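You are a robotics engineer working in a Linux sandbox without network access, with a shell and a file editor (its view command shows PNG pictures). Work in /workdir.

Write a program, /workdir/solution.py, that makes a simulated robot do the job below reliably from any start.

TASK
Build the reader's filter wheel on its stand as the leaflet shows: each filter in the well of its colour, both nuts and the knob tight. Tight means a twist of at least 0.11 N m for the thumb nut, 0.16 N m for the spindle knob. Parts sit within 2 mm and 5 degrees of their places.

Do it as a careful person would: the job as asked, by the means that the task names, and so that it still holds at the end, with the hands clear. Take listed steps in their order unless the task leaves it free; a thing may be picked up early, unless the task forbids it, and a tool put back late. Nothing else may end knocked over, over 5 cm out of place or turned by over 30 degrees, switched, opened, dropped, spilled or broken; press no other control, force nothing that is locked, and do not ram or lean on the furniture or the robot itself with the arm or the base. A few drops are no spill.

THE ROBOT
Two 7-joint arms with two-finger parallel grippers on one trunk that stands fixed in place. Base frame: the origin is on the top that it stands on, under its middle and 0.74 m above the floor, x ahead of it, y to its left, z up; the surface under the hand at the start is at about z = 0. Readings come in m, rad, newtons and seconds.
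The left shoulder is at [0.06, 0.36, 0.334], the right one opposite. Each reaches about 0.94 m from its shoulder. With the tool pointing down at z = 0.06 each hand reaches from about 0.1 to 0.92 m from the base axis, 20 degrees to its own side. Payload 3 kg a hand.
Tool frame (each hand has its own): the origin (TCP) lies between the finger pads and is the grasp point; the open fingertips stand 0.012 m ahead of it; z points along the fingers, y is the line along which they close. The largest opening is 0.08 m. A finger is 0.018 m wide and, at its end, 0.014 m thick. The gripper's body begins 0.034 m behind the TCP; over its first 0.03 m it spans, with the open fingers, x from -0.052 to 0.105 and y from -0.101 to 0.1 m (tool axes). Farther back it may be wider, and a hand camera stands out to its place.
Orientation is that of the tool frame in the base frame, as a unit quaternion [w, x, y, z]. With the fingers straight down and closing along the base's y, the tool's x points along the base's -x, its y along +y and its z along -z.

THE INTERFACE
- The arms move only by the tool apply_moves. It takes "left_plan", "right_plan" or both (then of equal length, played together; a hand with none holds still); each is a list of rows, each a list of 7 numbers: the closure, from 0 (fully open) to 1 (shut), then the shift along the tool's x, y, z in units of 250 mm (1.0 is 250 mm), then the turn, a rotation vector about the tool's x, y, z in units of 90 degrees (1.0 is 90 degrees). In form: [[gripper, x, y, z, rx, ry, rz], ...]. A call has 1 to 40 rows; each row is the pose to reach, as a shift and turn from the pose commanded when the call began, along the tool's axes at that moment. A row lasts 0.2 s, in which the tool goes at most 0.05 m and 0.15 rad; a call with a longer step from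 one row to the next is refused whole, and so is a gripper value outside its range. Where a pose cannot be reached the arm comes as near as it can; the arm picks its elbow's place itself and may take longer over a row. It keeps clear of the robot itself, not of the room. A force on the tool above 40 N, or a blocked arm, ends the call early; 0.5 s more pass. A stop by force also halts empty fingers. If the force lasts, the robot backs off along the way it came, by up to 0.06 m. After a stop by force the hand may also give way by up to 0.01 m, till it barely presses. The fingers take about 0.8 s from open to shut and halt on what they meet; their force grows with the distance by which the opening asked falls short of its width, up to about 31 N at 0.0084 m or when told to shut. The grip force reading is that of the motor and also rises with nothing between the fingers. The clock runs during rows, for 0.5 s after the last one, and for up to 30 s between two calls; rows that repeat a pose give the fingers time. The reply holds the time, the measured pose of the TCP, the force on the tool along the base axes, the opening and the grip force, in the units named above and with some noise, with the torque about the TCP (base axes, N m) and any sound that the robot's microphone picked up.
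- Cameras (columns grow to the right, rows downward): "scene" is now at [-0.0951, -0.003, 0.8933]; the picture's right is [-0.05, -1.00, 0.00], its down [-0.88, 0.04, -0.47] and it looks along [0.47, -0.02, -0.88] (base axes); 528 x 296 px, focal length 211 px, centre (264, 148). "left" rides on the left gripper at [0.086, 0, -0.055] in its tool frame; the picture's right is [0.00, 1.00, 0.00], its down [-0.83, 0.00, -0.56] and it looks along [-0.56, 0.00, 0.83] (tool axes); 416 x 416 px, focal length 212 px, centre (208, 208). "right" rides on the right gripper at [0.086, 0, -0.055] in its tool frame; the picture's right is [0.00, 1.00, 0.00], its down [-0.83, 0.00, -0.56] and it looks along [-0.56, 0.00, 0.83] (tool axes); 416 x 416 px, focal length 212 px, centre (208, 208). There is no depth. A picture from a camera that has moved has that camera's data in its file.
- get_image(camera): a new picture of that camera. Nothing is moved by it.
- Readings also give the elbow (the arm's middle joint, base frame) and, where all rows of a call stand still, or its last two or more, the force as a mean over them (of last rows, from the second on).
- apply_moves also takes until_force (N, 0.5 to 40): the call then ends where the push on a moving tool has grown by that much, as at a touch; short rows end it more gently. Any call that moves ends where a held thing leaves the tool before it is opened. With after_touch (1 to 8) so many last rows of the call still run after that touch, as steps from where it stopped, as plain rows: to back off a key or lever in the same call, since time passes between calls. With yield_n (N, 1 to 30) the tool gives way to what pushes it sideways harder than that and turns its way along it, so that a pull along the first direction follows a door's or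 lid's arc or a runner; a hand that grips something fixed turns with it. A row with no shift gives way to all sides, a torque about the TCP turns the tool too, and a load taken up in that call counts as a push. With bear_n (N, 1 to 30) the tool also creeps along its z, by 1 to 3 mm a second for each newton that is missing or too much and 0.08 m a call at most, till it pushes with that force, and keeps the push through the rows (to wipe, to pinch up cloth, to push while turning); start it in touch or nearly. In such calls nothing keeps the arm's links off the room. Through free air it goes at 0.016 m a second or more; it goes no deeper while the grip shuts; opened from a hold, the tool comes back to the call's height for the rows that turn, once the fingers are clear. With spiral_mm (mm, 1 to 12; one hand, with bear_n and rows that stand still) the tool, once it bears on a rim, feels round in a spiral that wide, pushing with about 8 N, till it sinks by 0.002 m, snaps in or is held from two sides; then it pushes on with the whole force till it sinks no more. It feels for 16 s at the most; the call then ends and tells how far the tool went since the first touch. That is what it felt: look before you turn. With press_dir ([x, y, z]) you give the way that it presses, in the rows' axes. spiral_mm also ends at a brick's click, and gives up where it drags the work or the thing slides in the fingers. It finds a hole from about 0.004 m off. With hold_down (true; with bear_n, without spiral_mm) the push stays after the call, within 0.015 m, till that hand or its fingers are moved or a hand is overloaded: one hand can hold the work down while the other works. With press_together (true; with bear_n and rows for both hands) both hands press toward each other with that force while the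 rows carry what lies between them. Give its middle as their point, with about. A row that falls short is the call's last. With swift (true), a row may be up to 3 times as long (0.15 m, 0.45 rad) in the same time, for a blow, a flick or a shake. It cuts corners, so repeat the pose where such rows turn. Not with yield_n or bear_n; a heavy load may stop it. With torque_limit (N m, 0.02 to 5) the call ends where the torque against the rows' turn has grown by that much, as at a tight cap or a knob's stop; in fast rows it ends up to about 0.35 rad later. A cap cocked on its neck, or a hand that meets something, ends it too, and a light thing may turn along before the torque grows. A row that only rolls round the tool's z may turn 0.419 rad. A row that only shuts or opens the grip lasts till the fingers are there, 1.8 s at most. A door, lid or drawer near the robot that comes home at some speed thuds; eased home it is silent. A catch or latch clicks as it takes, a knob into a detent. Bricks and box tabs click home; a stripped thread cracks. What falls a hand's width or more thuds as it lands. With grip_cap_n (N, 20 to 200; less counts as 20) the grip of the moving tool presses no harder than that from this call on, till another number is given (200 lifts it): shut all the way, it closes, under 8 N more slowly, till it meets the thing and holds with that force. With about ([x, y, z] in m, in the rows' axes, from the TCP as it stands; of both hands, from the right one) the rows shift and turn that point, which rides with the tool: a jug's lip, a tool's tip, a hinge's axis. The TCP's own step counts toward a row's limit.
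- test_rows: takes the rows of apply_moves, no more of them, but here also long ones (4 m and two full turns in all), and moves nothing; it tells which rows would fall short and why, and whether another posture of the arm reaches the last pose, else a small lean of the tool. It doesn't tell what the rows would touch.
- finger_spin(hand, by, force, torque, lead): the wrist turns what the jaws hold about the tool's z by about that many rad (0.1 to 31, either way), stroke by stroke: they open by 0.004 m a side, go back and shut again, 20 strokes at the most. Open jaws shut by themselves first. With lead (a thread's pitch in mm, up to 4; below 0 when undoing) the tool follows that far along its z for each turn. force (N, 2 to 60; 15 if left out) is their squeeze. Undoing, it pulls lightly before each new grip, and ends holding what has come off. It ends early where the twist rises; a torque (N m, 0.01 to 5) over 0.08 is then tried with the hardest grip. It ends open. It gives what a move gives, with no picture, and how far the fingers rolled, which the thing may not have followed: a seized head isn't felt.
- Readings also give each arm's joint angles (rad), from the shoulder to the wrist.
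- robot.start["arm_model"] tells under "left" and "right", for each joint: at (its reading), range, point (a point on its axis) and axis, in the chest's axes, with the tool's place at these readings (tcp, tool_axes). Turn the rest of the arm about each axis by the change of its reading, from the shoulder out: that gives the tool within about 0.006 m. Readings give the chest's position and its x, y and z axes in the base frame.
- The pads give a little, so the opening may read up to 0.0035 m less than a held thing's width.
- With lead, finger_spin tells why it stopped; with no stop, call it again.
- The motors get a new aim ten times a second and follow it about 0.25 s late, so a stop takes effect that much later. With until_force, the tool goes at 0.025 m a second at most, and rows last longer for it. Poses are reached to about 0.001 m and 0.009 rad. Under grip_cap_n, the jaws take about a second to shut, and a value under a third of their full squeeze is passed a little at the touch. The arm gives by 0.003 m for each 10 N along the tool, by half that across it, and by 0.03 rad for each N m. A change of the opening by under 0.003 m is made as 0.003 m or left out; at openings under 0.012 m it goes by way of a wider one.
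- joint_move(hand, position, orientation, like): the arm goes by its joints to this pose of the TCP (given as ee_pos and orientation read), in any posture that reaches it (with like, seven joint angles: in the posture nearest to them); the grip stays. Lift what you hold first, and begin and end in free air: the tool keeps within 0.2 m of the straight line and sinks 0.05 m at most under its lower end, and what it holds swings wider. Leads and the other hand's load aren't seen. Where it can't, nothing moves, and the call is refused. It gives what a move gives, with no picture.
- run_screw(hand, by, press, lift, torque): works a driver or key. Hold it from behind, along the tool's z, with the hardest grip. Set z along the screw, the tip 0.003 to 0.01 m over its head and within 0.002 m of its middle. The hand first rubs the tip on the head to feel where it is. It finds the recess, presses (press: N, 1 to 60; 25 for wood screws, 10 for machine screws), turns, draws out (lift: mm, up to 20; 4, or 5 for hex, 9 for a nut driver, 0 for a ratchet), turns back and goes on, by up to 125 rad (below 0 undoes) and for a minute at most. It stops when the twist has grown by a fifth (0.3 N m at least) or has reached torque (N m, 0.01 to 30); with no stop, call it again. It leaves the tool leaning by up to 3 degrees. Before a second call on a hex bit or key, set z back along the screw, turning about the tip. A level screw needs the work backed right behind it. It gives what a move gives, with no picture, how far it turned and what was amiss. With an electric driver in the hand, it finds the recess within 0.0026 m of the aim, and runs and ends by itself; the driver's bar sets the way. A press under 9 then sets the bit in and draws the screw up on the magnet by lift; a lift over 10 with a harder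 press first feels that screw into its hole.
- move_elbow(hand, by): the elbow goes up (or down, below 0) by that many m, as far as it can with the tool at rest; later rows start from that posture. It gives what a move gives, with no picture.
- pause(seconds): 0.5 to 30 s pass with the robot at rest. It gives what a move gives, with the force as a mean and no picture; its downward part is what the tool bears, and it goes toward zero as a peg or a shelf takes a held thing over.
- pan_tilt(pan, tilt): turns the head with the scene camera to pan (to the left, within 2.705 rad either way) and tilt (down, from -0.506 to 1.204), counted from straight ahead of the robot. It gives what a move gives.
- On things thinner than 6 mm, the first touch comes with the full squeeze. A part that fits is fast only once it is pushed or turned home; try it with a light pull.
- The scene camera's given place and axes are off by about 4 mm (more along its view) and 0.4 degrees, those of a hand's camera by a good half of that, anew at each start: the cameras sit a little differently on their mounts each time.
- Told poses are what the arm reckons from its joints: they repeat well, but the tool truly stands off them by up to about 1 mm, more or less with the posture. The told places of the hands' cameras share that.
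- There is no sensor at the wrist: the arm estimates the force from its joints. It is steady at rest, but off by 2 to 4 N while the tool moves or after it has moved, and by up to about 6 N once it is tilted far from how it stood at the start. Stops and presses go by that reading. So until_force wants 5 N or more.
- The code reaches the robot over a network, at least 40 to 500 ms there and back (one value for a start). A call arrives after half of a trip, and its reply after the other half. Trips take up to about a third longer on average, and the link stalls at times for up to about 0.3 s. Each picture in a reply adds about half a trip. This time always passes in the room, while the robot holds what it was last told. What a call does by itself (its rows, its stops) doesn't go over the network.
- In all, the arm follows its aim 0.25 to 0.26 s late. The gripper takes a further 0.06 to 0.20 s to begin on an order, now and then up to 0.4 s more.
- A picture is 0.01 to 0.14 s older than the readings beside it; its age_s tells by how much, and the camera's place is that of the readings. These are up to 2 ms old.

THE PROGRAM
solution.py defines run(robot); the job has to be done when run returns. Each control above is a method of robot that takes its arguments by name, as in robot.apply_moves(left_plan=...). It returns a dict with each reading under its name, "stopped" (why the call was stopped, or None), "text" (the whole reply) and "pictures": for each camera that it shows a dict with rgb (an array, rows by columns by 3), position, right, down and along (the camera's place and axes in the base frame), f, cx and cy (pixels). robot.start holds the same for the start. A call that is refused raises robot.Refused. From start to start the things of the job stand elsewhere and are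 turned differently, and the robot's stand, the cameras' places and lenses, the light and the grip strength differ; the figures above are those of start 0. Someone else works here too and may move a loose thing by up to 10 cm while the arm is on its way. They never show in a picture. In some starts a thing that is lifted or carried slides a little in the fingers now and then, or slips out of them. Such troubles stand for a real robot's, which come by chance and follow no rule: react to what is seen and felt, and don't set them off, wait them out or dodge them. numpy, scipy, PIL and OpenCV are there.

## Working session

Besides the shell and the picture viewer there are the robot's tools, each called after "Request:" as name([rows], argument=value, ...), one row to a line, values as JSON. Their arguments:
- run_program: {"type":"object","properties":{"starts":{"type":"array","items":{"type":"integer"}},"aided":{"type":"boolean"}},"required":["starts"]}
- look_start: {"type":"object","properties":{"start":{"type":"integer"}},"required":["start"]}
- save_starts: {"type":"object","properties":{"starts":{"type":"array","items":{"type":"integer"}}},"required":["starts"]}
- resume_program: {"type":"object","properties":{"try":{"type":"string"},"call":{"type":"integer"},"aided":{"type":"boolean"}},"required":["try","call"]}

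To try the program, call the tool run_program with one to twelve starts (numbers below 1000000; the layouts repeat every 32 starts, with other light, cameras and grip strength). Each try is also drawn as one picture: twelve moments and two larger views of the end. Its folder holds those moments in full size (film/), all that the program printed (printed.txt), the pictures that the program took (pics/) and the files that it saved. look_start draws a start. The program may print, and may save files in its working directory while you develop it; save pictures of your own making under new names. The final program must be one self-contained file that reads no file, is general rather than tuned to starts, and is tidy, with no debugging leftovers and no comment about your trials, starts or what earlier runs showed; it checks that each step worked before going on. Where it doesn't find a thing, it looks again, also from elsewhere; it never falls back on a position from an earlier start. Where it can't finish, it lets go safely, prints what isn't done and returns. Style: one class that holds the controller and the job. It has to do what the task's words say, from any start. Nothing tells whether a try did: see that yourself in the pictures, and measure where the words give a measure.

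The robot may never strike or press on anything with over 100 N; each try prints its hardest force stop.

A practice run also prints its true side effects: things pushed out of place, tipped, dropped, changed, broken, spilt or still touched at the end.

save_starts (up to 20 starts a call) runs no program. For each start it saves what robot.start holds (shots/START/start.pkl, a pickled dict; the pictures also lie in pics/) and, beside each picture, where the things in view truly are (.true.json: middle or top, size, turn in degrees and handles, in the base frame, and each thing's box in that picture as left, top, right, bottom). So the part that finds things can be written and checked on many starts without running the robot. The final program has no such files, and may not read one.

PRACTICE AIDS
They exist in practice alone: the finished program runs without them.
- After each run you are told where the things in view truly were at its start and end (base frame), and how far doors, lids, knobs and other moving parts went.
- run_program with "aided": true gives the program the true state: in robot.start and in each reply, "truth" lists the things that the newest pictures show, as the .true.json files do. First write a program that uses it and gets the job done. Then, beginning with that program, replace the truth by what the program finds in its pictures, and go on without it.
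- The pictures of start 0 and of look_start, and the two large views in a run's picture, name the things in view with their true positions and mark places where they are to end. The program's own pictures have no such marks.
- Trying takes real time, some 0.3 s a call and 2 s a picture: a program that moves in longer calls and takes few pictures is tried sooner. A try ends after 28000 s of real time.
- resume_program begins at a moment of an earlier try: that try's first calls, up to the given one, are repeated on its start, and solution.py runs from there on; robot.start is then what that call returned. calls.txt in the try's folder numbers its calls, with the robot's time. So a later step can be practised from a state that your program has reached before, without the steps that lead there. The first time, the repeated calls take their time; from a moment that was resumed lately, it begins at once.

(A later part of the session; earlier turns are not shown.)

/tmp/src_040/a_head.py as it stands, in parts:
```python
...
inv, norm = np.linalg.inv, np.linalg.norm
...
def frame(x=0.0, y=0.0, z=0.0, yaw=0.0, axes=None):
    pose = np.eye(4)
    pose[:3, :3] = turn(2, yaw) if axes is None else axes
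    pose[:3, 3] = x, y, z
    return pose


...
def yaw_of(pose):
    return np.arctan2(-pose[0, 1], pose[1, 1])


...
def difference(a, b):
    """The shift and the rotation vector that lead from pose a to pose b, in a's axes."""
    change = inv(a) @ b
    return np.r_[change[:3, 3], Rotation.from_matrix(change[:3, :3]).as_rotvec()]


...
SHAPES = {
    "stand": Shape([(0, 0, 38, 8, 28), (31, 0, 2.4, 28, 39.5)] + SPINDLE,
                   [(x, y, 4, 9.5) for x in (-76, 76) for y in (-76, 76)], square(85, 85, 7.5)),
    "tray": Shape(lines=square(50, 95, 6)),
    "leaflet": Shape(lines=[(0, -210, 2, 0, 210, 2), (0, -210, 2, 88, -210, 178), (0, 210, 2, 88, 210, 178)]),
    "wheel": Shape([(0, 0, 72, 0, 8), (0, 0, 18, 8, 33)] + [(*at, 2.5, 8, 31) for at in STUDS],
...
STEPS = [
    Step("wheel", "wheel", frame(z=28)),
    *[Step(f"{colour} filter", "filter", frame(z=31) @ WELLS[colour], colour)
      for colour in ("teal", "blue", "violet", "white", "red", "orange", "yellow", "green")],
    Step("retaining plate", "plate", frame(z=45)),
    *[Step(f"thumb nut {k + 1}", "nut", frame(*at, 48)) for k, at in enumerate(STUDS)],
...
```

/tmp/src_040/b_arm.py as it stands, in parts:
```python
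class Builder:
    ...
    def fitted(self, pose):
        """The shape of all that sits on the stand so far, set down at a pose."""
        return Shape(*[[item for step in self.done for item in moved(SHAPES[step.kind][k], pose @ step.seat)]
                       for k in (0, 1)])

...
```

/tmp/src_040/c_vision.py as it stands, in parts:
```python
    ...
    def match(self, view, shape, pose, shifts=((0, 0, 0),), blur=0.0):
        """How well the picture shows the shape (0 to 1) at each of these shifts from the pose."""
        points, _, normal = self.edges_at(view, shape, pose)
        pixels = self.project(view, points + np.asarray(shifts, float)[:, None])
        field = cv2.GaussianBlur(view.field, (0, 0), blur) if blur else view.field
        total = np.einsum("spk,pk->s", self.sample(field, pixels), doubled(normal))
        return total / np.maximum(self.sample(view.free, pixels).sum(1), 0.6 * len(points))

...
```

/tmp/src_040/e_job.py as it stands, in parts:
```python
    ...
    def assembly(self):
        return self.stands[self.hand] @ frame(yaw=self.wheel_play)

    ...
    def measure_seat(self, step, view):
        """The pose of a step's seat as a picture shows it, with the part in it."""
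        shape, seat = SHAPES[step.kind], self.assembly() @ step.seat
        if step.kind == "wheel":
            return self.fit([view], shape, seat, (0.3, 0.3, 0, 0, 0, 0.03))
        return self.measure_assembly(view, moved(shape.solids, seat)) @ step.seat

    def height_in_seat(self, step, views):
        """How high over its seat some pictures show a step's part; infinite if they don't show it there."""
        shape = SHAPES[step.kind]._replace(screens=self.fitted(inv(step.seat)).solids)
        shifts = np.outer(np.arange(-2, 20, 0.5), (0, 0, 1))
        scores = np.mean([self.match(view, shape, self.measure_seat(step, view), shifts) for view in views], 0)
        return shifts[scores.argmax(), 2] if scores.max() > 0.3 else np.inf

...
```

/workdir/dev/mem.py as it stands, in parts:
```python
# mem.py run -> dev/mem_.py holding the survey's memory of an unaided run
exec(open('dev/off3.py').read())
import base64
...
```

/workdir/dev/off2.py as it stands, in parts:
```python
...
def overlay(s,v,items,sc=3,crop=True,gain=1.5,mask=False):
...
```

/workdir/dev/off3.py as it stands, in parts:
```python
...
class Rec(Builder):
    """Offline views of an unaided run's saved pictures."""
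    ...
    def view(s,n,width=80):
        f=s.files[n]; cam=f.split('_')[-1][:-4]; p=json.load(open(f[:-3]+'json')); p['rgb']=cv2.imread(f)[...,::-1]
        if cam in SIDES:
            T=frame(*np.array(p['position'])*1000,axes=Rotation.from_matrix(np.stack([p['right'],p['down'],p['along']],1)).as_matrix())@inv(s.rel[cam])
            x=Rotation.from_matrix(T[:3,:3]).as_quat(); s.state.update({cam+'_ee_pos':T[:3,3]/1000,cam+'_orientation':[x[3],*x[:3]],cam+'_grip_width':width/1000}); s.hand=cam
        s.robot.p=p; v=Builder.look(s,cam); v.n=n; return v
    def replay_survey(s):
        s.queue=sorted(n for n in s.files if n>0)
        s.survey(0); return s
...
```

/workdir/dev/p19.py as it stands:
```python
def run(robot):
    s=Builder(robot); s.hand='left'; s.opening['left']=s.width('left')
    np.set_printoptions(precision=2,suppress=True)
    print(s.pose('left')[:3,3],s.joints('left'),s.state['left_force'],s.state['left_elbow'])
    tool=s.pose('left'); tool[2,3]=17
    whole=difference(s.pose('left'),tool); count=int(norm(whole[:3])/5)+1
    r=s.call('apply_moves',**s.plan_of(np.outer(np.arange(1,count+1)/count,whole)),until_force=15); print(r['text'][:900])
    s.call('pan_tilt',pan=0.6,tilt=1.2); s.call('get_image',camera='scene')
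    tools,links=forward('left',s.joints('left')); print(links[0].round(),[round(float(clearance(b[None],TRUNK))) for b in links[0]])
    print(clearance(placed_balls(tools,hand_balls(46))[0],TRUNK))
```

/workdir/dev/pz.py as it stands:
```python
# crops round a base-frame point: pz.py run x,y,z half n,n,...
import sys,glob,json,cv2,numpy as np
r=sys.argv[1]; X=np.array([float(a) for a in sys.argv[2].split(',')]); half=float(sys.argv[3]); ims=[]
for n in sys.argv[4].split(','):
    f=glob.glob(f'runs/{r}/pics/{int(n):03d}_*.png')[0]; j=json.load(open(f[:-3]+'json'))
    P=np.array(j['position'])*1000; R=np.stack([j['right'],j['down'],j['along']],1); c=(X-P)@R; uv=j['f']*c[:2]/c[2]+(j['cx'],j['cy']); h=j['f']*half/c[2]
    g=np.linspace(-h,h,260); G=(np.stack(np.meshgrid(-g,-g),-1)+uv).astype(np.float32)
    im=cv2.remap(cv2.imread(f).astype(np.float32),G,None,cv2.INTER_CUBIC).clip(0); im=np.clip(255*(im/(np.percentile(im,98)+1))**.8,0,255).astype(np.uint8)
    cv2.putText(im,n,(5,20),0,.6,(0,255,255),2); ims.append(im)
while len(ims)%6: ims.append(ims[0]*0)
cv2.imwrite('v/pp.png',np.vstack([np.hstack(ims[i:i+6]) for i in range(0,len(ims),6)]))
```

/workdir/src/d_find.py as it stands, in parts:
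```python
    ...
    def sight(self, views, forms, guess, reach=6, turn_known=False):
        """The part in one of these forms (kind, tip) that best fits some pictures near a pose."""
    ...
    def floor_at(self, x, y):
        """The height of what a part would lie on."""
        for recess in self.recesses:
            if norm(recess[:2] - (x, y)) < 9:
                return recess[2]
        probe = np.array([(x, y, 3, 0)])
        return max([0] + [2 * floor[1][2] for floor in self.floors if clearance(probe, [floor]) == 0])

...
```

Request:
run_program(starts=[55,57,58,59,60,61,62,63,81,82,83,84])

```text
start 55: the program ran to its end; ended at 888 s after 421 calls; force stops 0; side effects: none; picture: runs/040_start55/film.png
truly, at the start (base frame, m): filter wheel middle [0.16, 0.107, 0.017], turned 55.0 degrees; optical filter middle [0.192, -0.113, 0.007], turned -87.0 degrees; optical filter middle [0.168, -0.051, 0.007], turned 94.0 degrees; optical filter middle [0.379, -0.376, 0.007], turned -129.0 degrees; optical filter middle [0.502, -0.358, 0.007], turned -114.0 degrees; optical filter middle [0.186, -0.326, 0.007], turned 0.0 degrees; optical filter middle [0.483, -0.128, 0.007], turned -149.0 degrees; optical filter middle [0.34, -0.436, 0.007], turned -11.0 degrees; optical filter middle [0.473, -0.027, 0.007], turned -25.0 degrees; retaining plate middle [0.411, 0.222, 0.008], turned 6.0 degrees; drive pulley middle [0.439, -0.207, 0.007], turned -132.0 degrees; thumb nut middle [0.56, -0.308, 0.007], turned -120.0 degrees; thumb nut middle [0.419, -0.318, 0.007], turned 13.0 degrees; leaflet middle [0.634, -0.055, 0.133], turned -90.0 degrees; filter holder middle [0.319, -0.292, 0.004], turned -95.0 degrees
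truly, at the end (base frame, m): filter wheel middle [0.33, -0.055, 0.045], turned -91.0 degrees; optical filter middle [0.282, -0.035, 0.038], turned -65.0 degrees; optical filter middle [0.311, -0.007, 0.038], turned 71.0 degrees; optical filter middle [0.351, -0.007, 0.038], turned -44.0 degrees; optical filter middle [0.378, -0.036, 0.038], turned -77.0 degrees; optical filter middle [0.378, -0.075, 0.038], turned 67.0 degrees; optical filter middle [0.35, -0.103, 0.038], turned -114.0 degrees; optical filter middle [0.31, -0.103, 0.038], turned 131.0 degrees; optical filter middle [0.282, -0.075, 0.038], turned -93.0 degrees; retaining plate middle [0.33, -0.055, 0.053], turned -91.0 degrees; drive pulley middle [0.33, -0.055, 0.069], turned 151.0 degrees; thumb nut middle [0.33, -0.118, 0.055], turned -60.0 degrees; spindle knob middle [0.33, -0.055, 0.086], turned 94.0 degrees; filter holder middle [0.319, -0.292, 0.004], turned -95.0 degrees
blue filter: it is not where it was; trying again.
orange filter: it has to be taken again with an upright hand; trying again.
green filter: it has to be taken again with an upright hand; trying again.
thumb nut 1: it has to be taken again with an upright hand; trying again.
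spindle knob: it has to be taken again with an upright hand; trying again.
The filter wheel is built.

start 57: the program ran to its end; ended at 956 s after 413 calls; force stops 0; side effects: none; picture: runs/040_start57/film.png
truly, at the start (base frame, m): filter wheel middle [0.396, 0.351, 0.017], turned 112.0 degrees; optical filter middle [0.12, -0.229, 0.007], turned -29.0 degrees; optical filter middle [0.509, -0.099, 0.007], turned 78.0 degrees; optical filter middle [0.243, -0.235, 0.007], turned 104.0 degrees; optical filter middle [0.416, -0.171, 0.007], turned -24.0 degrees; retaining plate middle [0.41, 0.603, 0.008], turned 133.0 degrees; drive pulley middle [0.311, -0.216, 0.007], turned 99.0 degrees; thumb nut middle [0.47, 0.142, 0.007], turned 174.0 degrees; spindle knob middle [0.59, -0.204, 0.01], turned 173.0 degrees; leaflet middle [0.622, 0.168, 0.133], turned -88.0 degrees; filter holder middle [0.305, -0.08, 0.004], turned -90.0 degrees
truly, at the end (base frame, m): filter wheel middle [0.33, 0.145, 0.045], turned -89.0 degrees; optical filter middle [0.134, -0.291, 0.007], turned -28.0 degrees; optical filter middle [0.131, 0.038, 0.007], turned -18.0 degrees; optical filter middle [0.243, -0.235, 0.007], turned 104.0 degrees; optical filter middle [0.188, 0.036, 0.007], turned 14.0 degrees; optical filter middle [0.416, -0.171, 0.007], turned -24.0 degrees; retaining plate middle [0.41, 0.603, 0.008], turned 133.0 degrees; drive pulley middle [0.311, -0.216, 0.007], turned 99.0 degrees; thumb nut middle [0.113, -0.149, 0.007], turned 52.0 degrees; spindle knob middle [0.59, -0.204, 0.01], turned 173.0 degrees; leaflet middle [0.622, 0.168, 0.133], turned -88.0 degrees
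white filter: from nearby it is another part; trying again.
white filter: no hand gets at it; trying again.
white filter: no hand gets at it; trying again.
white filter: no hand gets at it; trying again.
white filter: no hand gets at it; trying again.
white filter: no hand gets at it; trying again.
white filter: no hand gets at it; trying again.
white filter: no hand gets at it; trying again.
white filter: no hand gets at it; trying again.
white filter: no hand gets at it; trying again.
white filter: no hand gets at it; trying again.
white filter: no hand gets at it; trying again.
white filter: no hand gets at it; trying again.
white filter: no hand gets at it; trying again.
white filter: no hand gets at it; trying again.
white filter: no hand gets at it; trying again.
white filter: no hand gets at it; trying again.
white filter: no hand gets at it; trying again.
white filter: no hand gets at it; trying again.
white filter: no hand gets at it; trying again.
white filter: no hand gets at it; trying again.
white filter: no hand gets at it; trying again.
white filter: no hand gets at it; trying again.
white filter: no hand gets at it; trying again.
Stopped: white filter failed 24 times. Not done: white filter, red filter, orange filter, yellow filter, green filter, retaining plate, thumb nut 1, thumb nut 2, drive pulley, spindle knob.

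start 58: the program ran to its end; ended at 786 s after 408 calls; force stops 0; side effects: none; picture: runs/040_start58/film.png
truly, at the start (base frame, m): filter wheel middle [0.412, 0.212, 0.017], turned 43.0 degrees; optical filter middle [0.507, -0.229, 0.007], turned 47.0 degrees; optical filter middle [0.376, -0.278, 0.007], turned -173.0 degrees; optical filter middle [0.081, -0.052, 0.007], turned -14.0 degrees; optical filter middle [0.162, -0.242, 0.007], turned -69.0 degrees; optical filter middle [0.453, -0.019, 0.007], turned -76.0 degrees; optical filter middle [0.19, 0.001, 0.007], turned -140.0 degrees; retaining plate middle [0.318, 0.463, 0.008], turned 170.0 degrees; drive pulley middle [0.384, -0.436, 0.007], turned 4.0 degrees; thumb nut middle [0.452, -0.207, 0.007], turned -92.0 degrees; thumb nut middle [0.493, -0.064, 0.007], turned 28.0 degrees; spindle knob middle [0.383, -0.326, 0.01], turned -100.0 degrees; leaflet middle [0.634, 0.045, 0.133], turned -90.0 degrees; filter holder middle [0.305, -0.18, 0.004], turned -88.0 degrees
truly, at the end (base frame, m): filter wheel middle [0.33, 0.045, 0.045], turned -91.0 degrees; optical filter middle [0.282, 0.066, 0.038], turned 54.0 degrees; optical filter middle [0.311, 0.093, 0.038], turned -136.0 degrees; optical filter middle [0.351, 0.093, 0.038], turned -95.0 degrees; optical filter middle [0.379, 0.064, 0.038], turned -76.0 degrees; optical filter middle [0.378, 0.024, 0.038], turned -32.0 degrees; optical filter middle [0.349, -0.004, 0.038], turned -84.0 degrees; optical filter middle [0.309, -0.003, 0.038], turned -89.0 degrees; optical filter middle [0.282, 0.026, 0.038], turned 158.0 degrees; retaining plate middle [0.33, 0.045, 0.053], turned 89.0 degrees; drive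 pulley middle [0.33, 0.045, 0.069], turned 153.0 degrees; thumb nut middle [0.331, 0.108, 0.055], turned 72.0 degrees; spindle knob middle [0.33, 0.045, 0.086], turned -112.0 degrees; filter holder middle [0.305, -0.18, 0.004], turned -88.0 degrees
teal filter: it has to be taken again with an upright hand; trying again.
blue filter: it has to be taken again with an upright hand; trying again.
retaining plate: it has to be taken again with an upright hand; trying again.
thumb nut 1: it is not where it was; trying again.
The filter wheel is built.

start 59: the program ran to its end; ended at 762 s after 385 calls; force stops 0; side effects: none; picture: runs/040_start59/film.png
truly, at the start (base frame, m): filter wheel middle [0.174, 0.184, 0.017], turned 18.0 degrees; optical filter middle [0.48, 0.039, 0.007], turned 88.0 degrees; optical filter middle [0.455, -0.175, 0.007], turned -31.0 degrees; optical filter middle [0.433, -0.485, 0.007], turned 13.0 degrees; optical filter middle [0.217, -0.241, 0.007], turned 93.0 degrees; optical filter middle [0.416, -0.229, 0.007], turned -137.0 degrees; retaining plate middle [0.416, 0.241, 0.008], turned 146.0 degrees; drive pulley middle [0.424, -0.294, 0.007], turned -178.0 degrees; thumb nut middle [0.371, -0.414, 0.007], turned -109.0 degrees; spindle knob middle [0.141, -0.253, 0.01], turned 110.0 degrees; leaflet middle [0.63, -0.059, 0.133], turned -90.0 degrees
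truly, at the end (base frame, m): filter wheel middle [0.33, -0.055, 0.045], turned -90.0 degrees; optical filter middle [0.282, -0.035, 0.038], turned 82.0 degrees; optical filter middle [0.31, -0.007, 0.038], turned 8.0 degrees; optical filter middle [0.35, -0.007, 0.038], turned 91.0 degrees; optical filter middle [0.378, -0.035, 0.038], turned 81.0 degrees; optical filter middle [0.378, -0.075, 0.038], turned -148.0 degrees; optical filter middle [0.35, -0.103, 0.038], turned 76.0 degrees; optical filter middle [0.311, -0.103, 0.038], turned -83.0 degrees; optical filter middle [0.283, -0.075, 0.038], turned 30.0 degrees; retaining plate middle [0.33, -0.055, 0.053], turned 90.0 degrees; drive pulley middle [0.33, -0.055, 0.069], turned -103.0 degrees; thumb nut middle [0.33, 0.008, 0.055], turned 86.0 degrees; thumb nut middle [0.33, -0.118, 0.055], turned 90.0 degrees; spindle knob middle [0.33, -0.055, 0.086], turned 176.0 degrees; filter holder middle [0.305, -0.28, 0.004], turned -90.0 degrees
blue filter: it has to be taken again with an upright hand; trying again.
spindle knob: it has to be taken again with an upright hand; trying again.
The filter wheel is built.

start 60: the program ran to its end; ended at 755 s after 398 calls; force stops 0; side effects: none; picture: runs/040_start60/film.png
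truly, at the start (base frame, m): filter wheel middle [0.17, 0.162, 0.017], turned 81.0 degrees; optical filter middle [0.462, -0.258, 0.007], turned -2.0 degrees; optical filter middle [0.476, -0.145, 0.007], turned -142.0 degrees; optical filter middle [0.416, -0.372, 0.007], turned 49.0 degrees; optical filter middle [0.183, -0.129, 0.007], turned -86.0 degrees; optical filter middle [0.191, -0.069, 0.007], turned -59.0 degrees; optical filter middle [0.421, -0.176, 0.007], turned -3.0 degrees; optical filter middle [0.473, -0.342, 0.007], turned 20.0 degrees; optical filter middle [0.216, -0.264, 0.007], turned 84.0 degrees; retaining plate middle [0.497, 0.302, 0.008], turned -34.0 degrees; drive pulley middle [0.125, -0.248, 0.007], turned -53.0 degrees; thumb nut middle [0.461, 0.003, 0.007], turned 71.0 degrees; spindle knob middle [0.528, -0.385, 0.01], turned 15.0 degrees; leaflet middle [0.614, -0.058, 0.133], turned -91.0 degrees; filter holder middle [0.305, -0.28, 0.004], turned -90.0 degrees
truly, at the end (base frame, m): filter wheel middle [0.33, -0.055, 0.045], turned -91.0 degrees; optical filter middle [0.282, -0.034, 0.038], turned 20.0 degrees; optical filter middle [0.311, -0.007, 0.038], turned -150.0 degrees; optical filter middle [0.351, -0.008, 0.038], turned 144.0 degrees; optical filter middle [0.378, -0.036, 0.038], turned -80.0 degrees; optical filter middle [0.378, -0.076, 0.038], turned -67.0 degrees; optical filter middle [0.349, -0.104, 0.038], turned 108.0 degrees; optical filter middle [0.309, -0.103, 0.038], turned 101.0 degrees; optical filter middle [0.282, -0.074, 0.038], turned 106.0 degrees; retaining plate middle [0.33, -0.055, 0.053], turned -91.0 degrees; drive pulley middle [0.33, -0.055, 0.069], turned -104.0 degrees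; thumb nut middle [0.331, 0.008, 0.055], turned -18.0 degrees; thumb nut middle [0.329, -0.118, 0.055], turned 57.0 degrees; spindle knob middle [0.33, -0.055, 0.086], turned 51.0 degrees; filter holder middle [0.305, -0.28, 0.004], turned -90.0 degrees
thumb nut 2: it has to be taken again with an upright hand; trying again.
drive pulley: it has to be taken again with an upright hand; trying again.
The filter wheel is built.

start 61: the program ran to its end; ended at 842 s after 408 calls; force stops 0; side effects: none; picture: runs/040_start61/film.png
truly, at the start (base frame, m): filter wheel middle [0.258, 0.171, 0.017], turned 16.0 degrees; optical filter middle [0.486, -0.182, 0.007], turned 168.0 degrees; optical filter middle [0.471, -0.051, 0.007], turned 84.0 degrees; optical filter middle [0.396, -0.238, 0.007], turned 115.0 degrees; retaining plate middle [0.369, 0.402, 0.008], turned 171.0 degrees; drive pulley middle [0.477, -0.117, 0.007], turned -114.0 degrees; thumb nut middle [0.441, 0.041, 0.007], turned 71.0 degrees; thumb nut middle [0.463, -0.286, 0.007], turned 103.0 degrees; spindle knob middle [0.17, -0.298, 0.01], turned -133.0 degrees; leaflet middle [0.634, -0.005, 0.133], turned -90.0 degrees; filter holder middle [0.305, -0.23, 0.004], turned -90.0 degrees
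truly, at the end (base frame, m): filter wheel middle [0.33, -0.005, 0.045], turned -90.0 degrees; optical filter middle [0.282, 0.015, 0.038], turned 176.0 degrees; optical filter middle [0.311, 0.043, 0.038], turned -162.0 degrees; optical filter middle [0.35, 0.043, 0.038], turned 132.0 degrees; optical filter middle [0.378, 0.015, 0.038], turned -93.0 degrees; optical filter middle [0.378, -0.025, 0.038], turned -141.0 degrees; optical filter middle [0.35, -0.053, 0.038], turned 108.0 degrees; optical filter middle [0.311, -0.053, 0.038], turned 123.0 degrees; optical filter middle [0.282, -0.025, 0.038], turned -81.0 degrees; retaining plate middle [0.33, -0.005, 0.053], turned 90.0 degrees; drive pulley middle [0.33, -0.005, 0.069], turned -69.0 degrees; thumb nut middle [0.33, -0.068, 0.055], turned 42.0 degrees; spindle knob middle [0.33, -0.005, 0.086], turned -73.0 degrees; filter holder middle [0.305, -0.23, 0.004], turned -90.0 degrees
blue filter: it is not where it was; trying again.
violet filter: it has to be taken again with an upright hand; trying again.
red filter: it has to be taken again with an upright hand; trying again.
spindle knob: it has to be taken again with an upright hand; trying again.
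The filter wheel is built.

start 62: the program ran to its end; ended at 822 s after 372 calls; force stops 0; side effects: none; picture: runs/040_start62/film.png
truly, at the start (base frame, m): filter wheel middle [0.246, 0.205, 0.017], turned -147.0 degrees; optical filter middle [0.45, -0.013, 0.007], turned 150.0 degrees; optical filter middle [0.388, -0.427, 0.007], turned 71.0 degrees; optical filter middle [0.495, -0.318, 0.007], turned 102.0 degrees; optical filter middle [0.35, -0.165, 0.007], turned 78.0 degrees; optical filter middle [0.097, -0.224, 0.007], turned 133.0 degrees; optical filter middle [0.552, -0.4, 0.007], turned 130.0 degrees; retaining plate middle [0.499, 0.298, 0.008], turned -118.0 degrees; drive pulley middle [0.432, -0.205, 0.007], turned 9.0 degrees; spindle knob middle [0.481, -0.122, 0.01], turned 85.0 degrees; leaflet middle [0.614, -0.067, 0.133], turned -90.0 degrees; filter holder middle [0.305, -0.28, 0.004], turned -90.0 degrees
truly, at the end (base frame, m): filter wheel middle [0.33, -0.055, 0.045], turned -91.0 degrees; optical filter middle [0.282, -0.035, 0.038], turned 142.0 degrees; optical filter middle [0.311, -0.007, 0.038], turned -123.0 degrees; optical filter middle [0.35, -0.007, 0.038], turned 77.0 degrees; optical filter middle [0.378, -0.036, 0.038], turned -178.0 degrees; optical filter middle [0.377, -0.076, 0.038], turned 40.0 degrees; optical filter middle [0.349, -0.104, 0.038], turned 153.0 degrees; optical filter middle [0.309, -0.103, 0.038], turned -133.0 degrees; optical filter middle [0.282, -0.074, 0.038], turned -165.0 degrees; retaining plate middle [0.33, -0.056, 0.053], turned -91.0 degrees; drive pulley middle [0.33, -0.055, 0.069], turned -7.0 degrees; thumb nut middle [0.331, 0.008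, 0.055], turned 26.0 degrees; thumb nut middle [0.329, -0.118, 0.055], turned 54.0 degrees; spindle knob middle [0.33, -0.055, 0.086], turned 114.0 degrees; filter holder middle [0.305, -0.28, 0.004], turned -90.0 degrees; leaflet middle [0.614, -0.067, 0.133], turned -90.0 degrees
yellow filter: it has to be taken again with an upright hand; trying again.
The filter wheel is built.

start 63: the program ran to its end; ended at 974 s after 435 calls; force stops 0; side effects: none; picture: runs/040_start63/film.png
truly, at the start (base frame, m): filter wheel middle [0.248, 0.12, 0.017], turned 103.0 degrees; optical filter middle [0.409, 0.097, 0.007], turned -127.0 degrees; optical filter middle [0.491, -0.156, 0.007], turned -129.0 degrees; optical filter middle [0.371, -0.414, 0.007], turned -40.0 degrees; optical filter middle [0.408, -0.276, 0.007], turned -111.0 degrees; optical filter middle [0.447, -0.399, 0.007], turned -180.0 degrees; retaining plate middle [0.481, 0.383, 0.008], turned -71.0 degrees; drive pulley middle [0.478, -0.225, 0.007], turned -132.0 degrees; thumb nut middle [0.398, -0.166, 0.007], turned -100.0 degrees; spindle knob middle [0.482, -0.093, 0.01], turned -66.0 degrees; leaflet middle [0.629, 0.019, 0.133], turned -91.0 degrees
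truly, at the end (base frame, m): filter wheel middle [0.33, -0.055, 0.045], turned -90.0 degrees; optical filter middle [0.283, -0.035, 0.038], turned -118.0 degrees; optical filter middle [0.31, -0.007, 0.038], turned -166.0 degrees; optical filter middle [0.35, -0.007, 0.038], turned -48.0 degrees; optical filter middle [0.378, -0.035, 0.038], turned -98.0 degrees; optical filter middle [0.378, -0.075, 0.038], turned 71.0 degrees; optical filter middle [0.351, -0.103, 0.038], turned 72.0 degrees; optical filter middle [0.311, -0.103, 0.038], turned 36.0 degrees; retaining plate middle [0.331, -0.055, 0.053], turned -90.0 degrees; drive pulley middle [0.33, -0.055, 0.069], turned -161.0 degrees; thumb nut middle [0.33, 0.008, 0.055], turned -71.0 degrees; thumb nut middle [0.33, -0.118, 0.055], turned 166.0 degrees; spindle knob middle [0.33, -0.055, 0.086], turned -46.0 degrees; filter holder middle [0.305, -0.28, 0.004], turned -90.0 degrees
blue filter: it is not where it was; trying again.
blue filter: it has to be taken again with an upright hand; trying again.
red filter: it has to be taken again with an upright hand; trying again.
yellow filter: it slipped out of the fingers; trying again.
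The filter wheel is built.

start 81: the program ran to its end; ended at 767 s after 398 calls; force stops 0; side effects: none; picture: runs/040_start81/film.png
truly, at the start (base frame, m): filter wheel middle [0.405, 0.135, 0.017], turned -17.0 degrees; optical filter middle [0.458, -0.05, 0.007], turned -106.0 degrees; optical filter middle [0.488, -0.235, 0.007], turned 51.0 degrees; optical filter middle [0.425, -0.269, 0.007], turned 150.0 degrees; optical filter middle [0.205, -0.268, 0.007], turned 124.0 degrees; optical filter middle [0.486, -0.183, 0.007], turned 28.0 degrees; optical filter middle [0.215, 0.04, 0.007], turned -160.0 degrees; retaining plate middle [0.338, 0.367, 0.008], turned -152.0 degrees; drive pulley middle [0.581, -0.401, 0.007], turned -19.0 degrees; thumb nut middle [0.506, -0.023, 0.007], turned 21.0 degrees; spindle knob middle [0.46, -0.329, 0.01], turned -39.0 degrees; leaflet middle [0.634, -0.055, 0.133], turned -90.0 degrees; filter holder middle [0.305, -0.28, 0.004], turned -90.0 degrees
truly, at the end (base frame, m): filter wheel middle [0.33, -0.055, 0.045], turned -90.0 degrees; optical filter middle [0.282, -0.035, 0.038], turned -39.0 degrees; optical filter middle [0.31, -0.007, 0.038], turned -176.0 degrees; optical filter middle [0.35, -0.007, 0.038], turned 148.0 degrees; optical filter middle [0.378, -0.036, 0.038], turned 128.0 degrees; optical filter middle [0.378, -0.075, 0.038], turned 13.0 degrees; optical filter middle [0.35, -0.103, 0.038], turned 176.0 degrees; optical filter middle [0.31, -0.103, 0.038], turned -40.0 degrees; retaining plate middle [0.33, -0.055, 0.053], turned -90.0 degrees; drive pulley middle [0.33, -0.055, 0.069], turned -80.0 degrees; thumb nut middle [0.33, -0.118, 0.055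], turned 33.0 degrees; thumb nut middle [0.33, 0.008, 0.055], turned -10.0 degrees; spindle knob middle [0.33, -0.055, 0.086], turned 141.0 degrees; filter holder middle [0.305, -0.28, 0.004], turned -90.0 degrees
violet filter: it has to be taken again with an upright hand; trying again.
green filter: it has to be taken again with an upright hand; trying again.
retaining plate: it has to be taken again with an upright hand; trying again.
The filter wheel is built.

start 82: the program ran to its end; ended at 748 s after 438 calls; force stops 0; side effects: none; picture: runs/040_start82/film.png
truly, at the start (base frame, m): filter wheel middle [0.434, 0.12, 0.017], turned -86.0 degrees; optical filter middle [0.226, 0.051, 0.007], turned -59.0 degrees; optical filter middle [0.505, -0.464, 0.007], turned 172.0 degrees; optical filter middle [0.442, -0.136, 0.007], turned 125.0 degrees; optical filter middle [0.443, -0.245, 0.007], turned 18.0 degrees; optical filter middle [0.464, -0.022, 0.007], turned 79.0 degrees; optical filter middle [0.47, -0.413, 0.007], turned -140.0 degrees; optical filter middle [0.616, -0.287, 0.007], turned -98.0 degrees; retaining plate middle [0.364, 0.321, 0.008], turned -99.0 degrees; drive pulley middle [0.351, -0.438, 0.007], turned 61.0 degrees; spindle knob middle [0.475, -0.19, 0.01], turned -109.0 degrees; leaflet middle [0.629, -0.015, 0.133], turned -89.0 degrees; filter holder middle [0.305, -0.28, 0.004], turned -90.0 degrees
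truly, at the end (base frame, m): filter wheel middle [0.33, -0.055, 0.045], turned -91.0 degrees; optical filter middle [0.283, -0.034, 0.038], turned -97.0 degrees; optical filter middle [0.311, -0.007, 0.038], turned -137.0 degrees; optical filter middle [0.351, -0.007, 0.038], turned 148.0 degrees; optical filter middle [0.378, -0.036, 0.038], turned 70.0 degrees; optical filter middle [0.378, -0.076, 0.038], turned 116.0 degrees; optical filter middle [0.349, -0.104, 0.038], turned 102.0 degrees; optical filter middle [0.309, -0.103, 0.038], turned -134.0 degrees; optical filter middle [0.282, -0.074, 0.038], turned 134.0 degrees; retaining plate middle [0.33, -0.055, 0.053], turned 89.0 degrees; drive pulley middle [0.33, -0.055, 0.069], turned 89.0 degrees; thumb nut middle [0.329, -0.118, 0.055], turned -1.0 degrees; thumb nut middle [0.331, 0.008, 0.055], turned 178.0 degrees; spindle knob middle [0.33, -0.055, 0.086], turned -46.0 degrees; filter holder middle [0.305, -0.28, 0.004], turned -90.0 degrees
red filter: it is not where it was; trying again.
red filter: it has to be taken again with an upright hand; trying again.
green filter: it has to be taken again with an upright hand; trying again.
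retaining plate: it has to be taken again with an upright hand; trying again.
thumb nut 2: it has to be taken again with an upright hand; trying again.
drive pulley: it has to be taken again with an upright hand; trying again.
The filter wheel is built.

start 83: the program ran to its end; ended at 3123 s after 1485 calls; force stops 0; side effects: none; picture: runs/040_start83/film.png
truly, at the start (base frame, m): filter wheel middle [0.213, 0.203, 0.017], turned 110.0 degrees; optical filter middle [0.168, -0.278, 0.007], turned 28.0 degrees; optical filter middle [0.203, 0.008, 0.007], turned 111.0 degrees; optical filter middle [0.248, -0.33, 0.007], turned 28.0 degrees; optical filter middle [0.158, 0.059, 0.007], turned -95.0 degrees; retaining plate middle [0.4, 0.414, 0.008], turned -45.0 degrees; drive pulley middle [0.496, -0.158, 0.007], turned 171.0 degrees; thumb nut middle [0.455, 0.071, 0.007], turned -152.0 degrees; spindle knob middle [0.465, -0.006, 0.01], turned -37.0 degrees; leaflet middle [0.634, 0.045, 0.133], turned -90.0 degrees
truly, at the end (base frame, m): filter wheel middle [0.33, 0.045, 0.045], turned -89.0 degrees; optical filter middle [0.282, 0.064, 0.038], turned 53.0 degrees; optical filter middle [0.349, 0.093, 0.038], turned 16.0 degrees; optical filter middle [0.377, 0.066, 0.038], turned 73.0 degrees; optical filter middle [0.378, 0.026, 0.038], turned 123.0 degrees; optical filter middle [0.351, -0.002, 0.038], turned 7.0 degrees; optical filter middle [0.311, -0.003, 0.038], turned -128.0 degrees; optical filter middle [0.283, 0.024, 0.038], turned -158.0 degrees; retaining plate middle [0.33, 0.045, 0.053], turned -89.0 degrees; drive pulley middle [0.496, -0.158, 0.007], turned 171.0 degrees; thumb nut middle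 [0.331, -0.018, 0.055], turned 180.0 degrees; thumb nut middle [0.422, -0.089, 0.007], turned -50.0 degrees; spindle knob middle [0.465, -0.006, 0.01], turned -37.0 degrees; filter holder middle [0.305, -0.18, 0.004], turned -90.0 degrees
violet filter: it has to be taken again with an upright hand; trying again.
thumb nut 1: it is not in its place; trying again.
thumb nut 1: it does not go in; trying again.
thumb nut 1: it does not go in; trying again.
thumb nut 1: it does not go in; trying again.
thumb nut 1: it does not go in; trying again.
thumb nut 1: it does not go in; trying again.
thumb nut 1: it does not go in; trying again.
thumb nut 1: it does not go in; trying again.
thumb nut 1: it does not go in; trying again.
thumb nut 1: it does not go in; trying again.
thumb nut 1: it does not go in; trying again.
thumb nut 1: it does not go in; trying again.
thumb nut 1: it does not go in; trying again.
thumb nut 1: it does not go in; trying again.
thumb nut 1: it does not go in; trying again.
thumb nut 1: it does not go in; trying again.
thumb nut 1: it does not go in; trying again.
thumb nut 1: it does not go in; trying again.
thumb nut 1: it does not go in; trying again.
thumb nut 1: it does not go in; trying again.
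thumb nut 1: it does not go in; trying again.
thumb nut 1: it does not go in; trying again.
thumb nut 1: it does not go in; trying again.
thumb nut 1: it does not go in; trying again.
Stopped: thumb nut 1 failed 24 times. Not done: thumb nut 1, thumb nut 2, drive pulley, spindle knob.

start 84: the program ran to its end; ended at 840 s after 431 calls; force stops 0; side effects: none; picture: runs/040_start84/film.png
truly, at the start (base frame, m): filter wheel middle [0.202, 0.167, 0.017], turned -172.0 degrees; optical filter middle [0.459, -0.044, 0.007], turned -61.0 degrees; optical filter middle [0.607, -0.297, 0.007], turned -113.0 degrees; optical filter middle [0.454, 0.032, 0.007], turned -71.0 degrees; optical filter middle [0.555, -0.307, 0.007], turned 149.0 degrees; optical filter middle [0.469, -0.364, 0.007], turned 168.0 degrees; optical filter middle [0.485, 0.127, 0.007], turned 27.0 degrees; retaining plate middle [0.24, 0.396, 0.008], turned -22.0 degrees; drive pulley middle [0.48, -0.168, 0.007], turned 96.0 degrees; thumb nut middle [0.398, -0.252, 0.007], turned -102.0 degrees; thumb nut middle [0.403, -0.157, 0.007], turned 42.0 degrees; spindle knob middle [0.471, -0.464, 0.01], turned 79.0 degrees; leaflet middle [0.634, -0.005, 0.133], turned -90.0 degrees; filter holder middle [0.305, -0.23, 0.004], turned -90.0 degrees
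truly, at the end (base frame, m): filter wheel middle [0.33, -0.005, 0.045], turned -90.0 degrees; optical filter middle [0.282, 0.015, 0.038], turned -114.0 degrees; optical filter middle [0.31, 0.043, 0.038], turned 83.0 degrees; optical filter middle [0.35, 0.043, 0.038], turned -46.0 degrees; optical filter middle [0.378, 0.015, 0.038], turned -64.0 degrees; optical filter middle [0.378, -0.025, 0.038], turned 157.0 degrees; optical filter middle [0.35, -0.053, 0.038], turned 154.0 degrees; optical filter middle [0.31, -0.053, 0.038], turned -116.0 degrees; optical filter middle [0.282, -0.025, 0.038], turned -55.0 degrees; retaining plate middle [0.33, -0.005, 0.053], turned 90.0 degrees; drive pulley middle [0.33, -0.005, 0.069], turned 155.0 degrees; thumb nut middle [0.331, 0.058, 0.055], turned -42.0 degrees; thumb nut middle [0.33, -0.068, 0.055], turned 27.0 degrees; spindle knob middle [0.33, -0.005, 0.086], turned 96.0 degrees; filter holder middle [0.305, -0.23, 0.004], turned -90.0 degrees
violet filter: it has to be taken again with an upright hand; trying again.
retaining plate: it has to be taken again with an upright hand; trying again.
retaining plate: it slipped out of the fingers; trying again.
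The filter wheel is built.
```

```bash
cd /workdir; cat dev/pl.py | head -20; grep -n "finger_spin" runs/040_start83/calls.txt | head; ls runs/040_start83/pics | grep png | awk -F_ '$1>255 && $1<380' | tr '\n' ' '; echo; tail -30 runs/040_start57/calls.txt | head -3; ls runs/040_start57/pics | grep png | awk -F_ '$1>90' | tr '\n' ' '
```

```text
import json,glob,sys
r=sys.argv[1]; a,b=(int(sys.argv[2]),int(sys.argv[3])) if len(sys.argv)>2 else (50,9999)
for f in sorted(glob.glob(f'runs/{r}/pics/*.json'),key=lambda f:int(f.split('/')[-1].split('_')[0])):
    j=json.load(open(f)); n=f.split('/')[-1][:-5]
    if a<=int(n.split('_')[0])<=b: print(n[:-4] if n.endswith('right') else n[:-3],*[round(x*1000) for x in j['position']],end=' | ')
278:278 428.1 s finger_spin
279:279 439.3 s finger_spin
256_right.png 260_left.png 262_left.png 264_left.png 271_left.png 276_left.png 279_left.png 281_left.png 283_left.png 289_left.png 318_left.png 322_left.png 327_left.png 332_left.png 338_left.png 343_left.png 348_left.png 353_left.png 359_left.png 363_left.png 365_left.png 367_left.png 373_left.png 
383 882.0 s get_image
384 890.0 s joint_move
385 890.2 s get_image
095_left.png 098_left.png 101_left.png 103_left.png 110_left.png 116_left.png 121_right.png 124_right.png 126_right.png 132_right.png 138_right.png 143_left.png 145_left.png 148_left.png 161_left.png 165_left.png 178_left.png 181_left.png 194_left.png 197_left.png 211_left.png 214_left.png 216_left.png 218_left.png 230_left.png 234_left.png 236_left.png 247_left.png 249_left.png 267_left.png 269_left.png 281_left.png 283_left.png 299_left.png 303_left.png 315_left.png 318_left.png 330_left.png 333_left.png 345_left.png 348_left.png 360_left.png 363_left.png 373_left.png 376_left.png 388_left.png 391_left.png 403_left.png 407_left.png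 418_left.png 420_left.png 433_left.png 435_left.png 451_left.png 454_left.png 
```

Request:
save_starts(starts=[57,83])

```text
shots/57: start.pkl, pics/000_scene.true.json, pics/000_right.true.json, pics/000_left.true.json
shots/83: start.pkl, pics/000_scene.true.json, pics/000_right.true.json, pics/000_left.true.json
```

View /workdir/runs/040_start57/film.png

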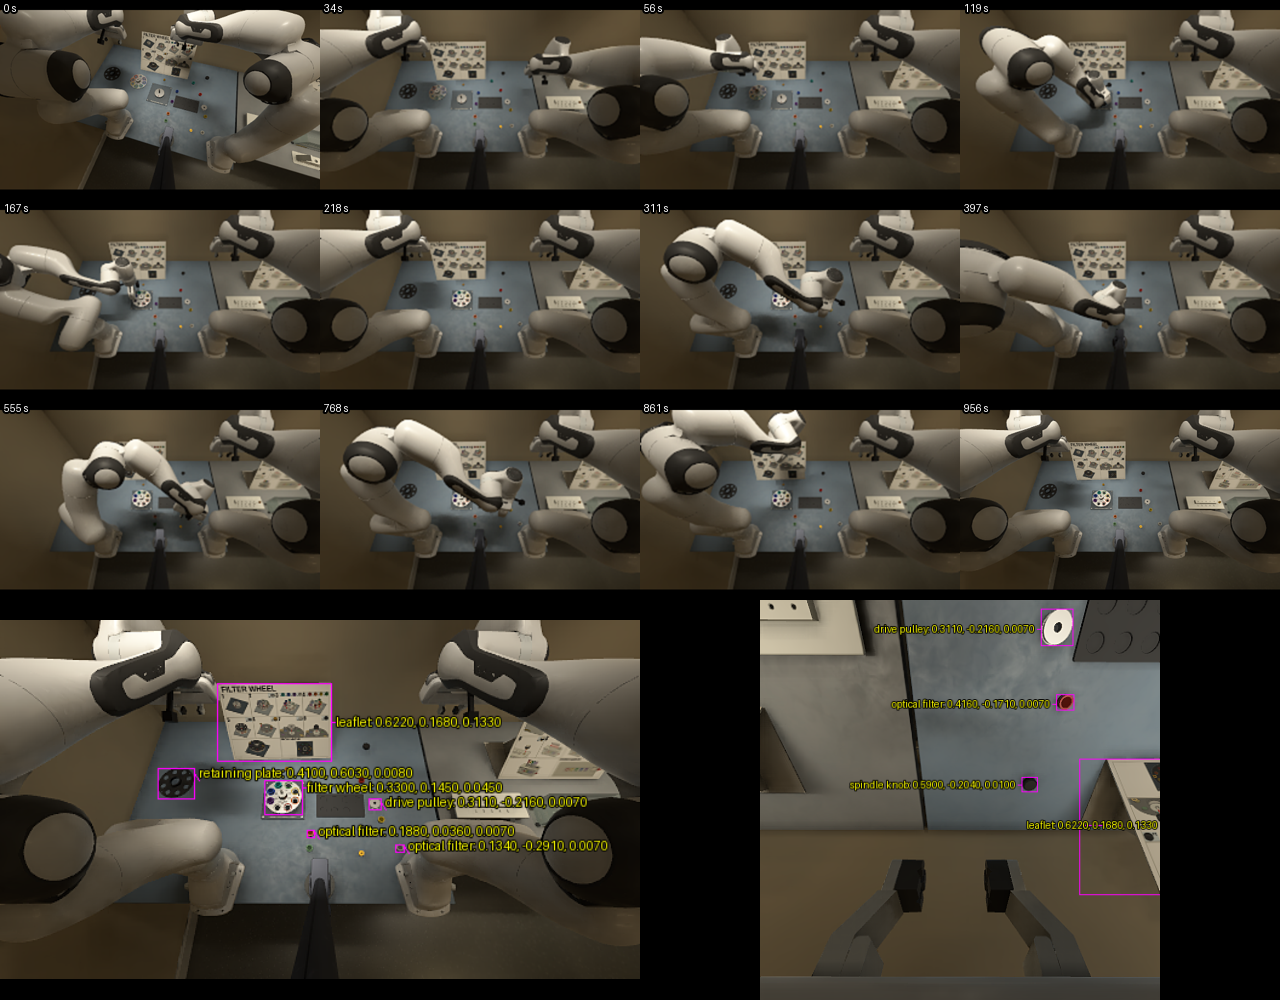

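```bash
cd /workdir; sed -n 255,345p runs/040_start83/calls.txt | tr '\n' ';' | sed 's/apply_moves/am/g; s/get_image/IMG/g; s/joint_move/jm/g; s/ s / /g'; echo; python3 dev/pl.py 040_start83 255 380; python3 dev/pz.py 040_start83 331,-18,55 45 289,318,322,327,332,338,343,348,353,359,373,367
```

```text
255 348.6 jm;256 348.7 test_rows;257 349.7 am;258 349.7 IMG;259 350.7 am;260 352.2 am;261 354.8 am;262 359.6 am;263 362.7 am;264 367.3 am;265 370.4 am;266 374.8 am;267 377.9 am;268 382.3 am;269 385.5 am;270 390.0 am;271 393.2 am;272 397.6 am;273 400.7 am;274 405.1 am;275 408.3 am;276 412.3 am;277 413.6 am;278 428.1 finger_spin;279 439.3 finger_spin;280 440.4 am;281 441.6 am;282 441.6 IMG;283 445.1 jm;284 445.2 test_rows;285 446.2 am;286 446.2 IMG;287 447.2 am;288 453.0 jm;289 453.1 test_rows;290 454.0 am;291 454.1 IMG;292 455.1 am;293 456.6 jm;294 456.7 test_rows;295 457.7 am;296 457.7 IMG;297 458.7 am;298 461.7 jm;299 461.7 test_rows;300 462.7 am;301 462.8 IMG;302 463.8 am;303 469.6 jm;304 469.6 test_rows;305 471.0 am;306 471.0 IMG;307 472.4 am;308 479.6 jm;309 479.6 test_rows;310 481.0 am;311 481.1 IMG;312 482.5 am;313 484.7 jm;314 484.8 test_rows;315 486.1 am;316 486.2 IMG;317 487.6 am;318 491.2 jm;319 491.3 test_rows;320 492.6 am;321 492.7 IMG;322 494.1 am;323 502.8 jm;324 502.9 test_rows;325 502.9 IMG;326 505.0 am;327 505.1 IMG;328 506.7 am;329 506.8 IMG;330 508.0 am;331 509.4 am;332 511.6 jm;333 511.6 test_rows;334 512.6 am;335 512.7 IMG;336 513.6 am;337 515.1 am;338 532.3 am;339 533.7 am;340 539.1 am;341 540.5 am;342 557.2 am;343 558.7 am;344 564.1 am;345 565.5 am;
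256_r 392 -58 184 | 260_l 338 353 184 | 262_l 337 355 96 | 264_l 337 353 72 | 271_l 242 43 140 | 276_l 243 42 184 | 279_l 370 93 184 | 281_l 370 92 95 | 283_l 369 92 71 | 289_l 265 41 138 | 318_l 393 38 184 | 322_l 253 23 138 | 327_l 369 -94 138 | 332_l 403 -60 138 | 338_l 368 56 139 | 343_l 80 -122 89 | 348_l 165 -208 91 | 353_l 240 -164 90 | 359_l 164 -37 90 | 363_l 122 -48 184 | 365_l 122 -47 95 | 367_l 122 -48 70 | 373_l 306 63 137 | 
```

View /workdir/v/pp.png

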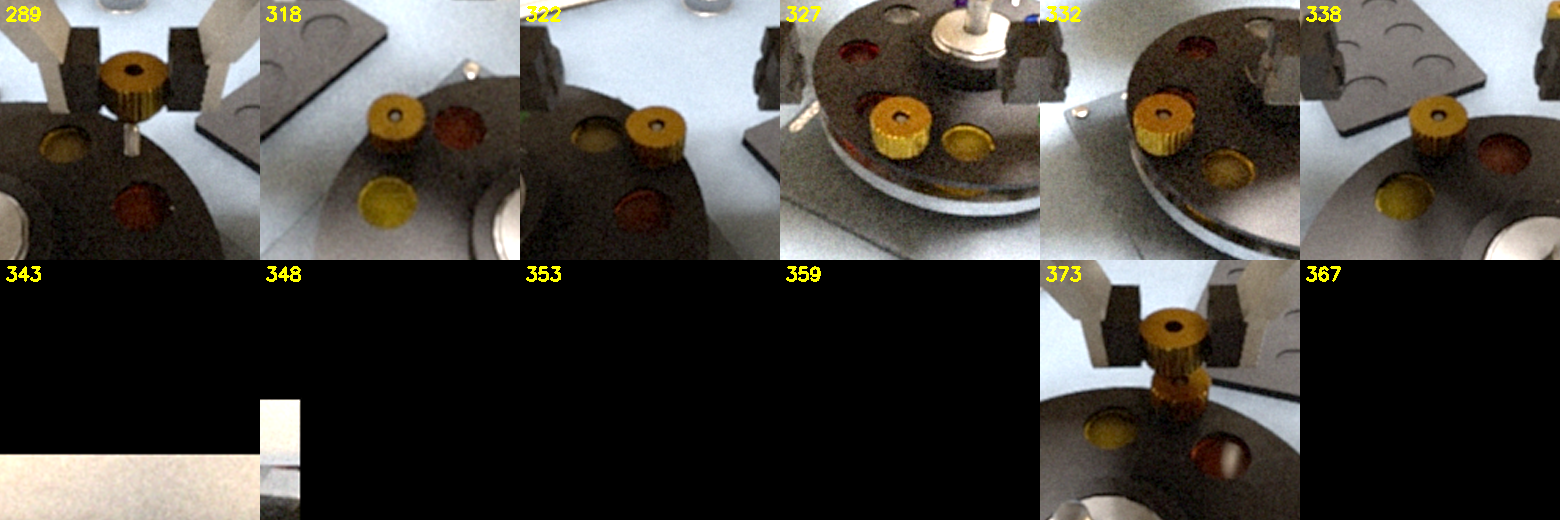

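```bash
cd /workdir; cat > dev/k5.py <<'EOF'
exec(open('dev/off3.py').read())
s=Rec('040_start83').replay_survey(); s.done=STEPS[:10]; step=STEPS[10]
pickle.dump({k:getattr(s,k) for k in ('mounts','balance','stands','room','floors','recesses','loose')},open('/tmp/m83.pkl','wb'))
print([(S[:2,3],yaw_of(S)) for S in s.stands.values()])
ims=[]
for play in (0,0.01,0.02):
    s.wheel_play=play
    V=[s.view(n,w) for n,w in ((318,24.5),(322,60),(327,60),(332,60),(338,60))]
    shape = SHAPES[step.kind]._replace(screens=s.fitted(inv(step.seat)).solids); shifts = np.outer(np.arange(-2, 20, 0.5), (0, 0, 1))
    for v in V:
        seat=s.measure_seat(step,v); sc=s.match(v,shape,seat,shifts); t=s.sight([v],[('nut',0)],seat,3)
        print(play,v.n,difference(s.stands['left']@step.seat,seat)[[0,1,5]]*[1,1,57.3],'best h',shifts[sc.argmax(),2],round(float(sc.max()),2),'free fit',(t.pose-seat)[:3,3],round(float(t.score),2))
        if play==0.01: ims.append(cv2.resize(overlay(s,v,[(shape,seat),(s.fitted(frame()),seat@inv(step.seat))],sc=3,gain=2),(390,330)))
    print(s.height_in_seat(step,V[:1]),s.height_in_seat(step,V[1:]))
    t=s.sight(V[1:],[('nut',0)],seat,3); print('multi',(t.pose-s.assembly()@step.seat)[:3,3],t.score)
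cv2.imwrite('v/a.png',np.vstack([np.hstack(ims[:3]),np.hstack(ims[2:])])[...,::-1])
EOF
time python3 dev/k5.py
```

```text
[(array([330.38,  45.  ]), np.float64(3.1405827122436487)), (array([328.94,  44.67]), np.float64(3.1409230138062116))]
0 318 [ 1.13  0.44 -0.84] best h 1.0 0.72 free fit [-0.65 -0.04  0.  ] 0.72
0 322 [ 0.95  0.12 -1.01] best h 0.5 0.64 free fit [-0.31 -0.33  0.  ] 0.68
0 327 [ 0.56 -0.3  -0.53] best h 1.0 0.6 free fit [-1.13  0.42  0.  ] 0.72
0 332 [ 0.58  0.07 -0.42] best h 1.5 0.57 free fit [-1.55  0.24  0.  ] 0.62
0 338 [ 0.98  0.23 -0.81] best h 0.5 0.6 free fit [-0.7  -0.14  0.  ] 0.67
1.0 0.5
multi [-1.58  0.01  0.55] 0.6719878137189421
0.01 318 [ 0.95  0.44 -0.67] best h 1.5 0.7 free fit [-0.82 -0.06  0.  ] 0.72
0.01 322 [-0.21  0.13  0.04] best h -1.0 0.53 free fit [-1.46 -0.3   0.  ] 0.68
0.01 327 [ 0.36 -0.28 -0.36] best h 1.0 0.56 free fit [-1.3  0.5  0. ] 0.72
0.01 332 [-0.04  0.03  0.08] best h 1.5 0.49 free fit [-2.12  0.19  0.  ] 0.62
0.01 338 [ 0.65  0.26 -0.55] best h 0.5 0.5 free fit [-1.04 -0.11  0.  ] 0.67
1.5 1.0
multi [-2.19  0.    0.53] 0.6714767145442944
0.02 318 [ 0.78  0.45 -0.5 ] best h 1.5 0.68 free fit [-0.98 -0.05  0.  ] 0.72
0.02 322 [-0.57  0.12  0.38] best h -1.5 0.5 free fit [-1.82 -0.33  0.  ] 0.67
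0.02 327 [ 0.06 -0.25 -0.12] best h 1.0 0.47 free fit [-1.76  0.4   0.  ] 0.72
0.02 332 [-0.31 -0.01  0.27] best h 1.5 0.46 free fit [-2.32  0.23  0.  ] 0.62
0.02 338 [-0.21  0.27  0.23] best h 0.5 0.29 free fit [-1.91 -0.11  0.  ] 0.67
1.5 1.0
multi [-2.85 -0.01  0.54] 0.6723034980695709
real	0m39.634s
user	0m39.360s
sys	0m0.676s
```

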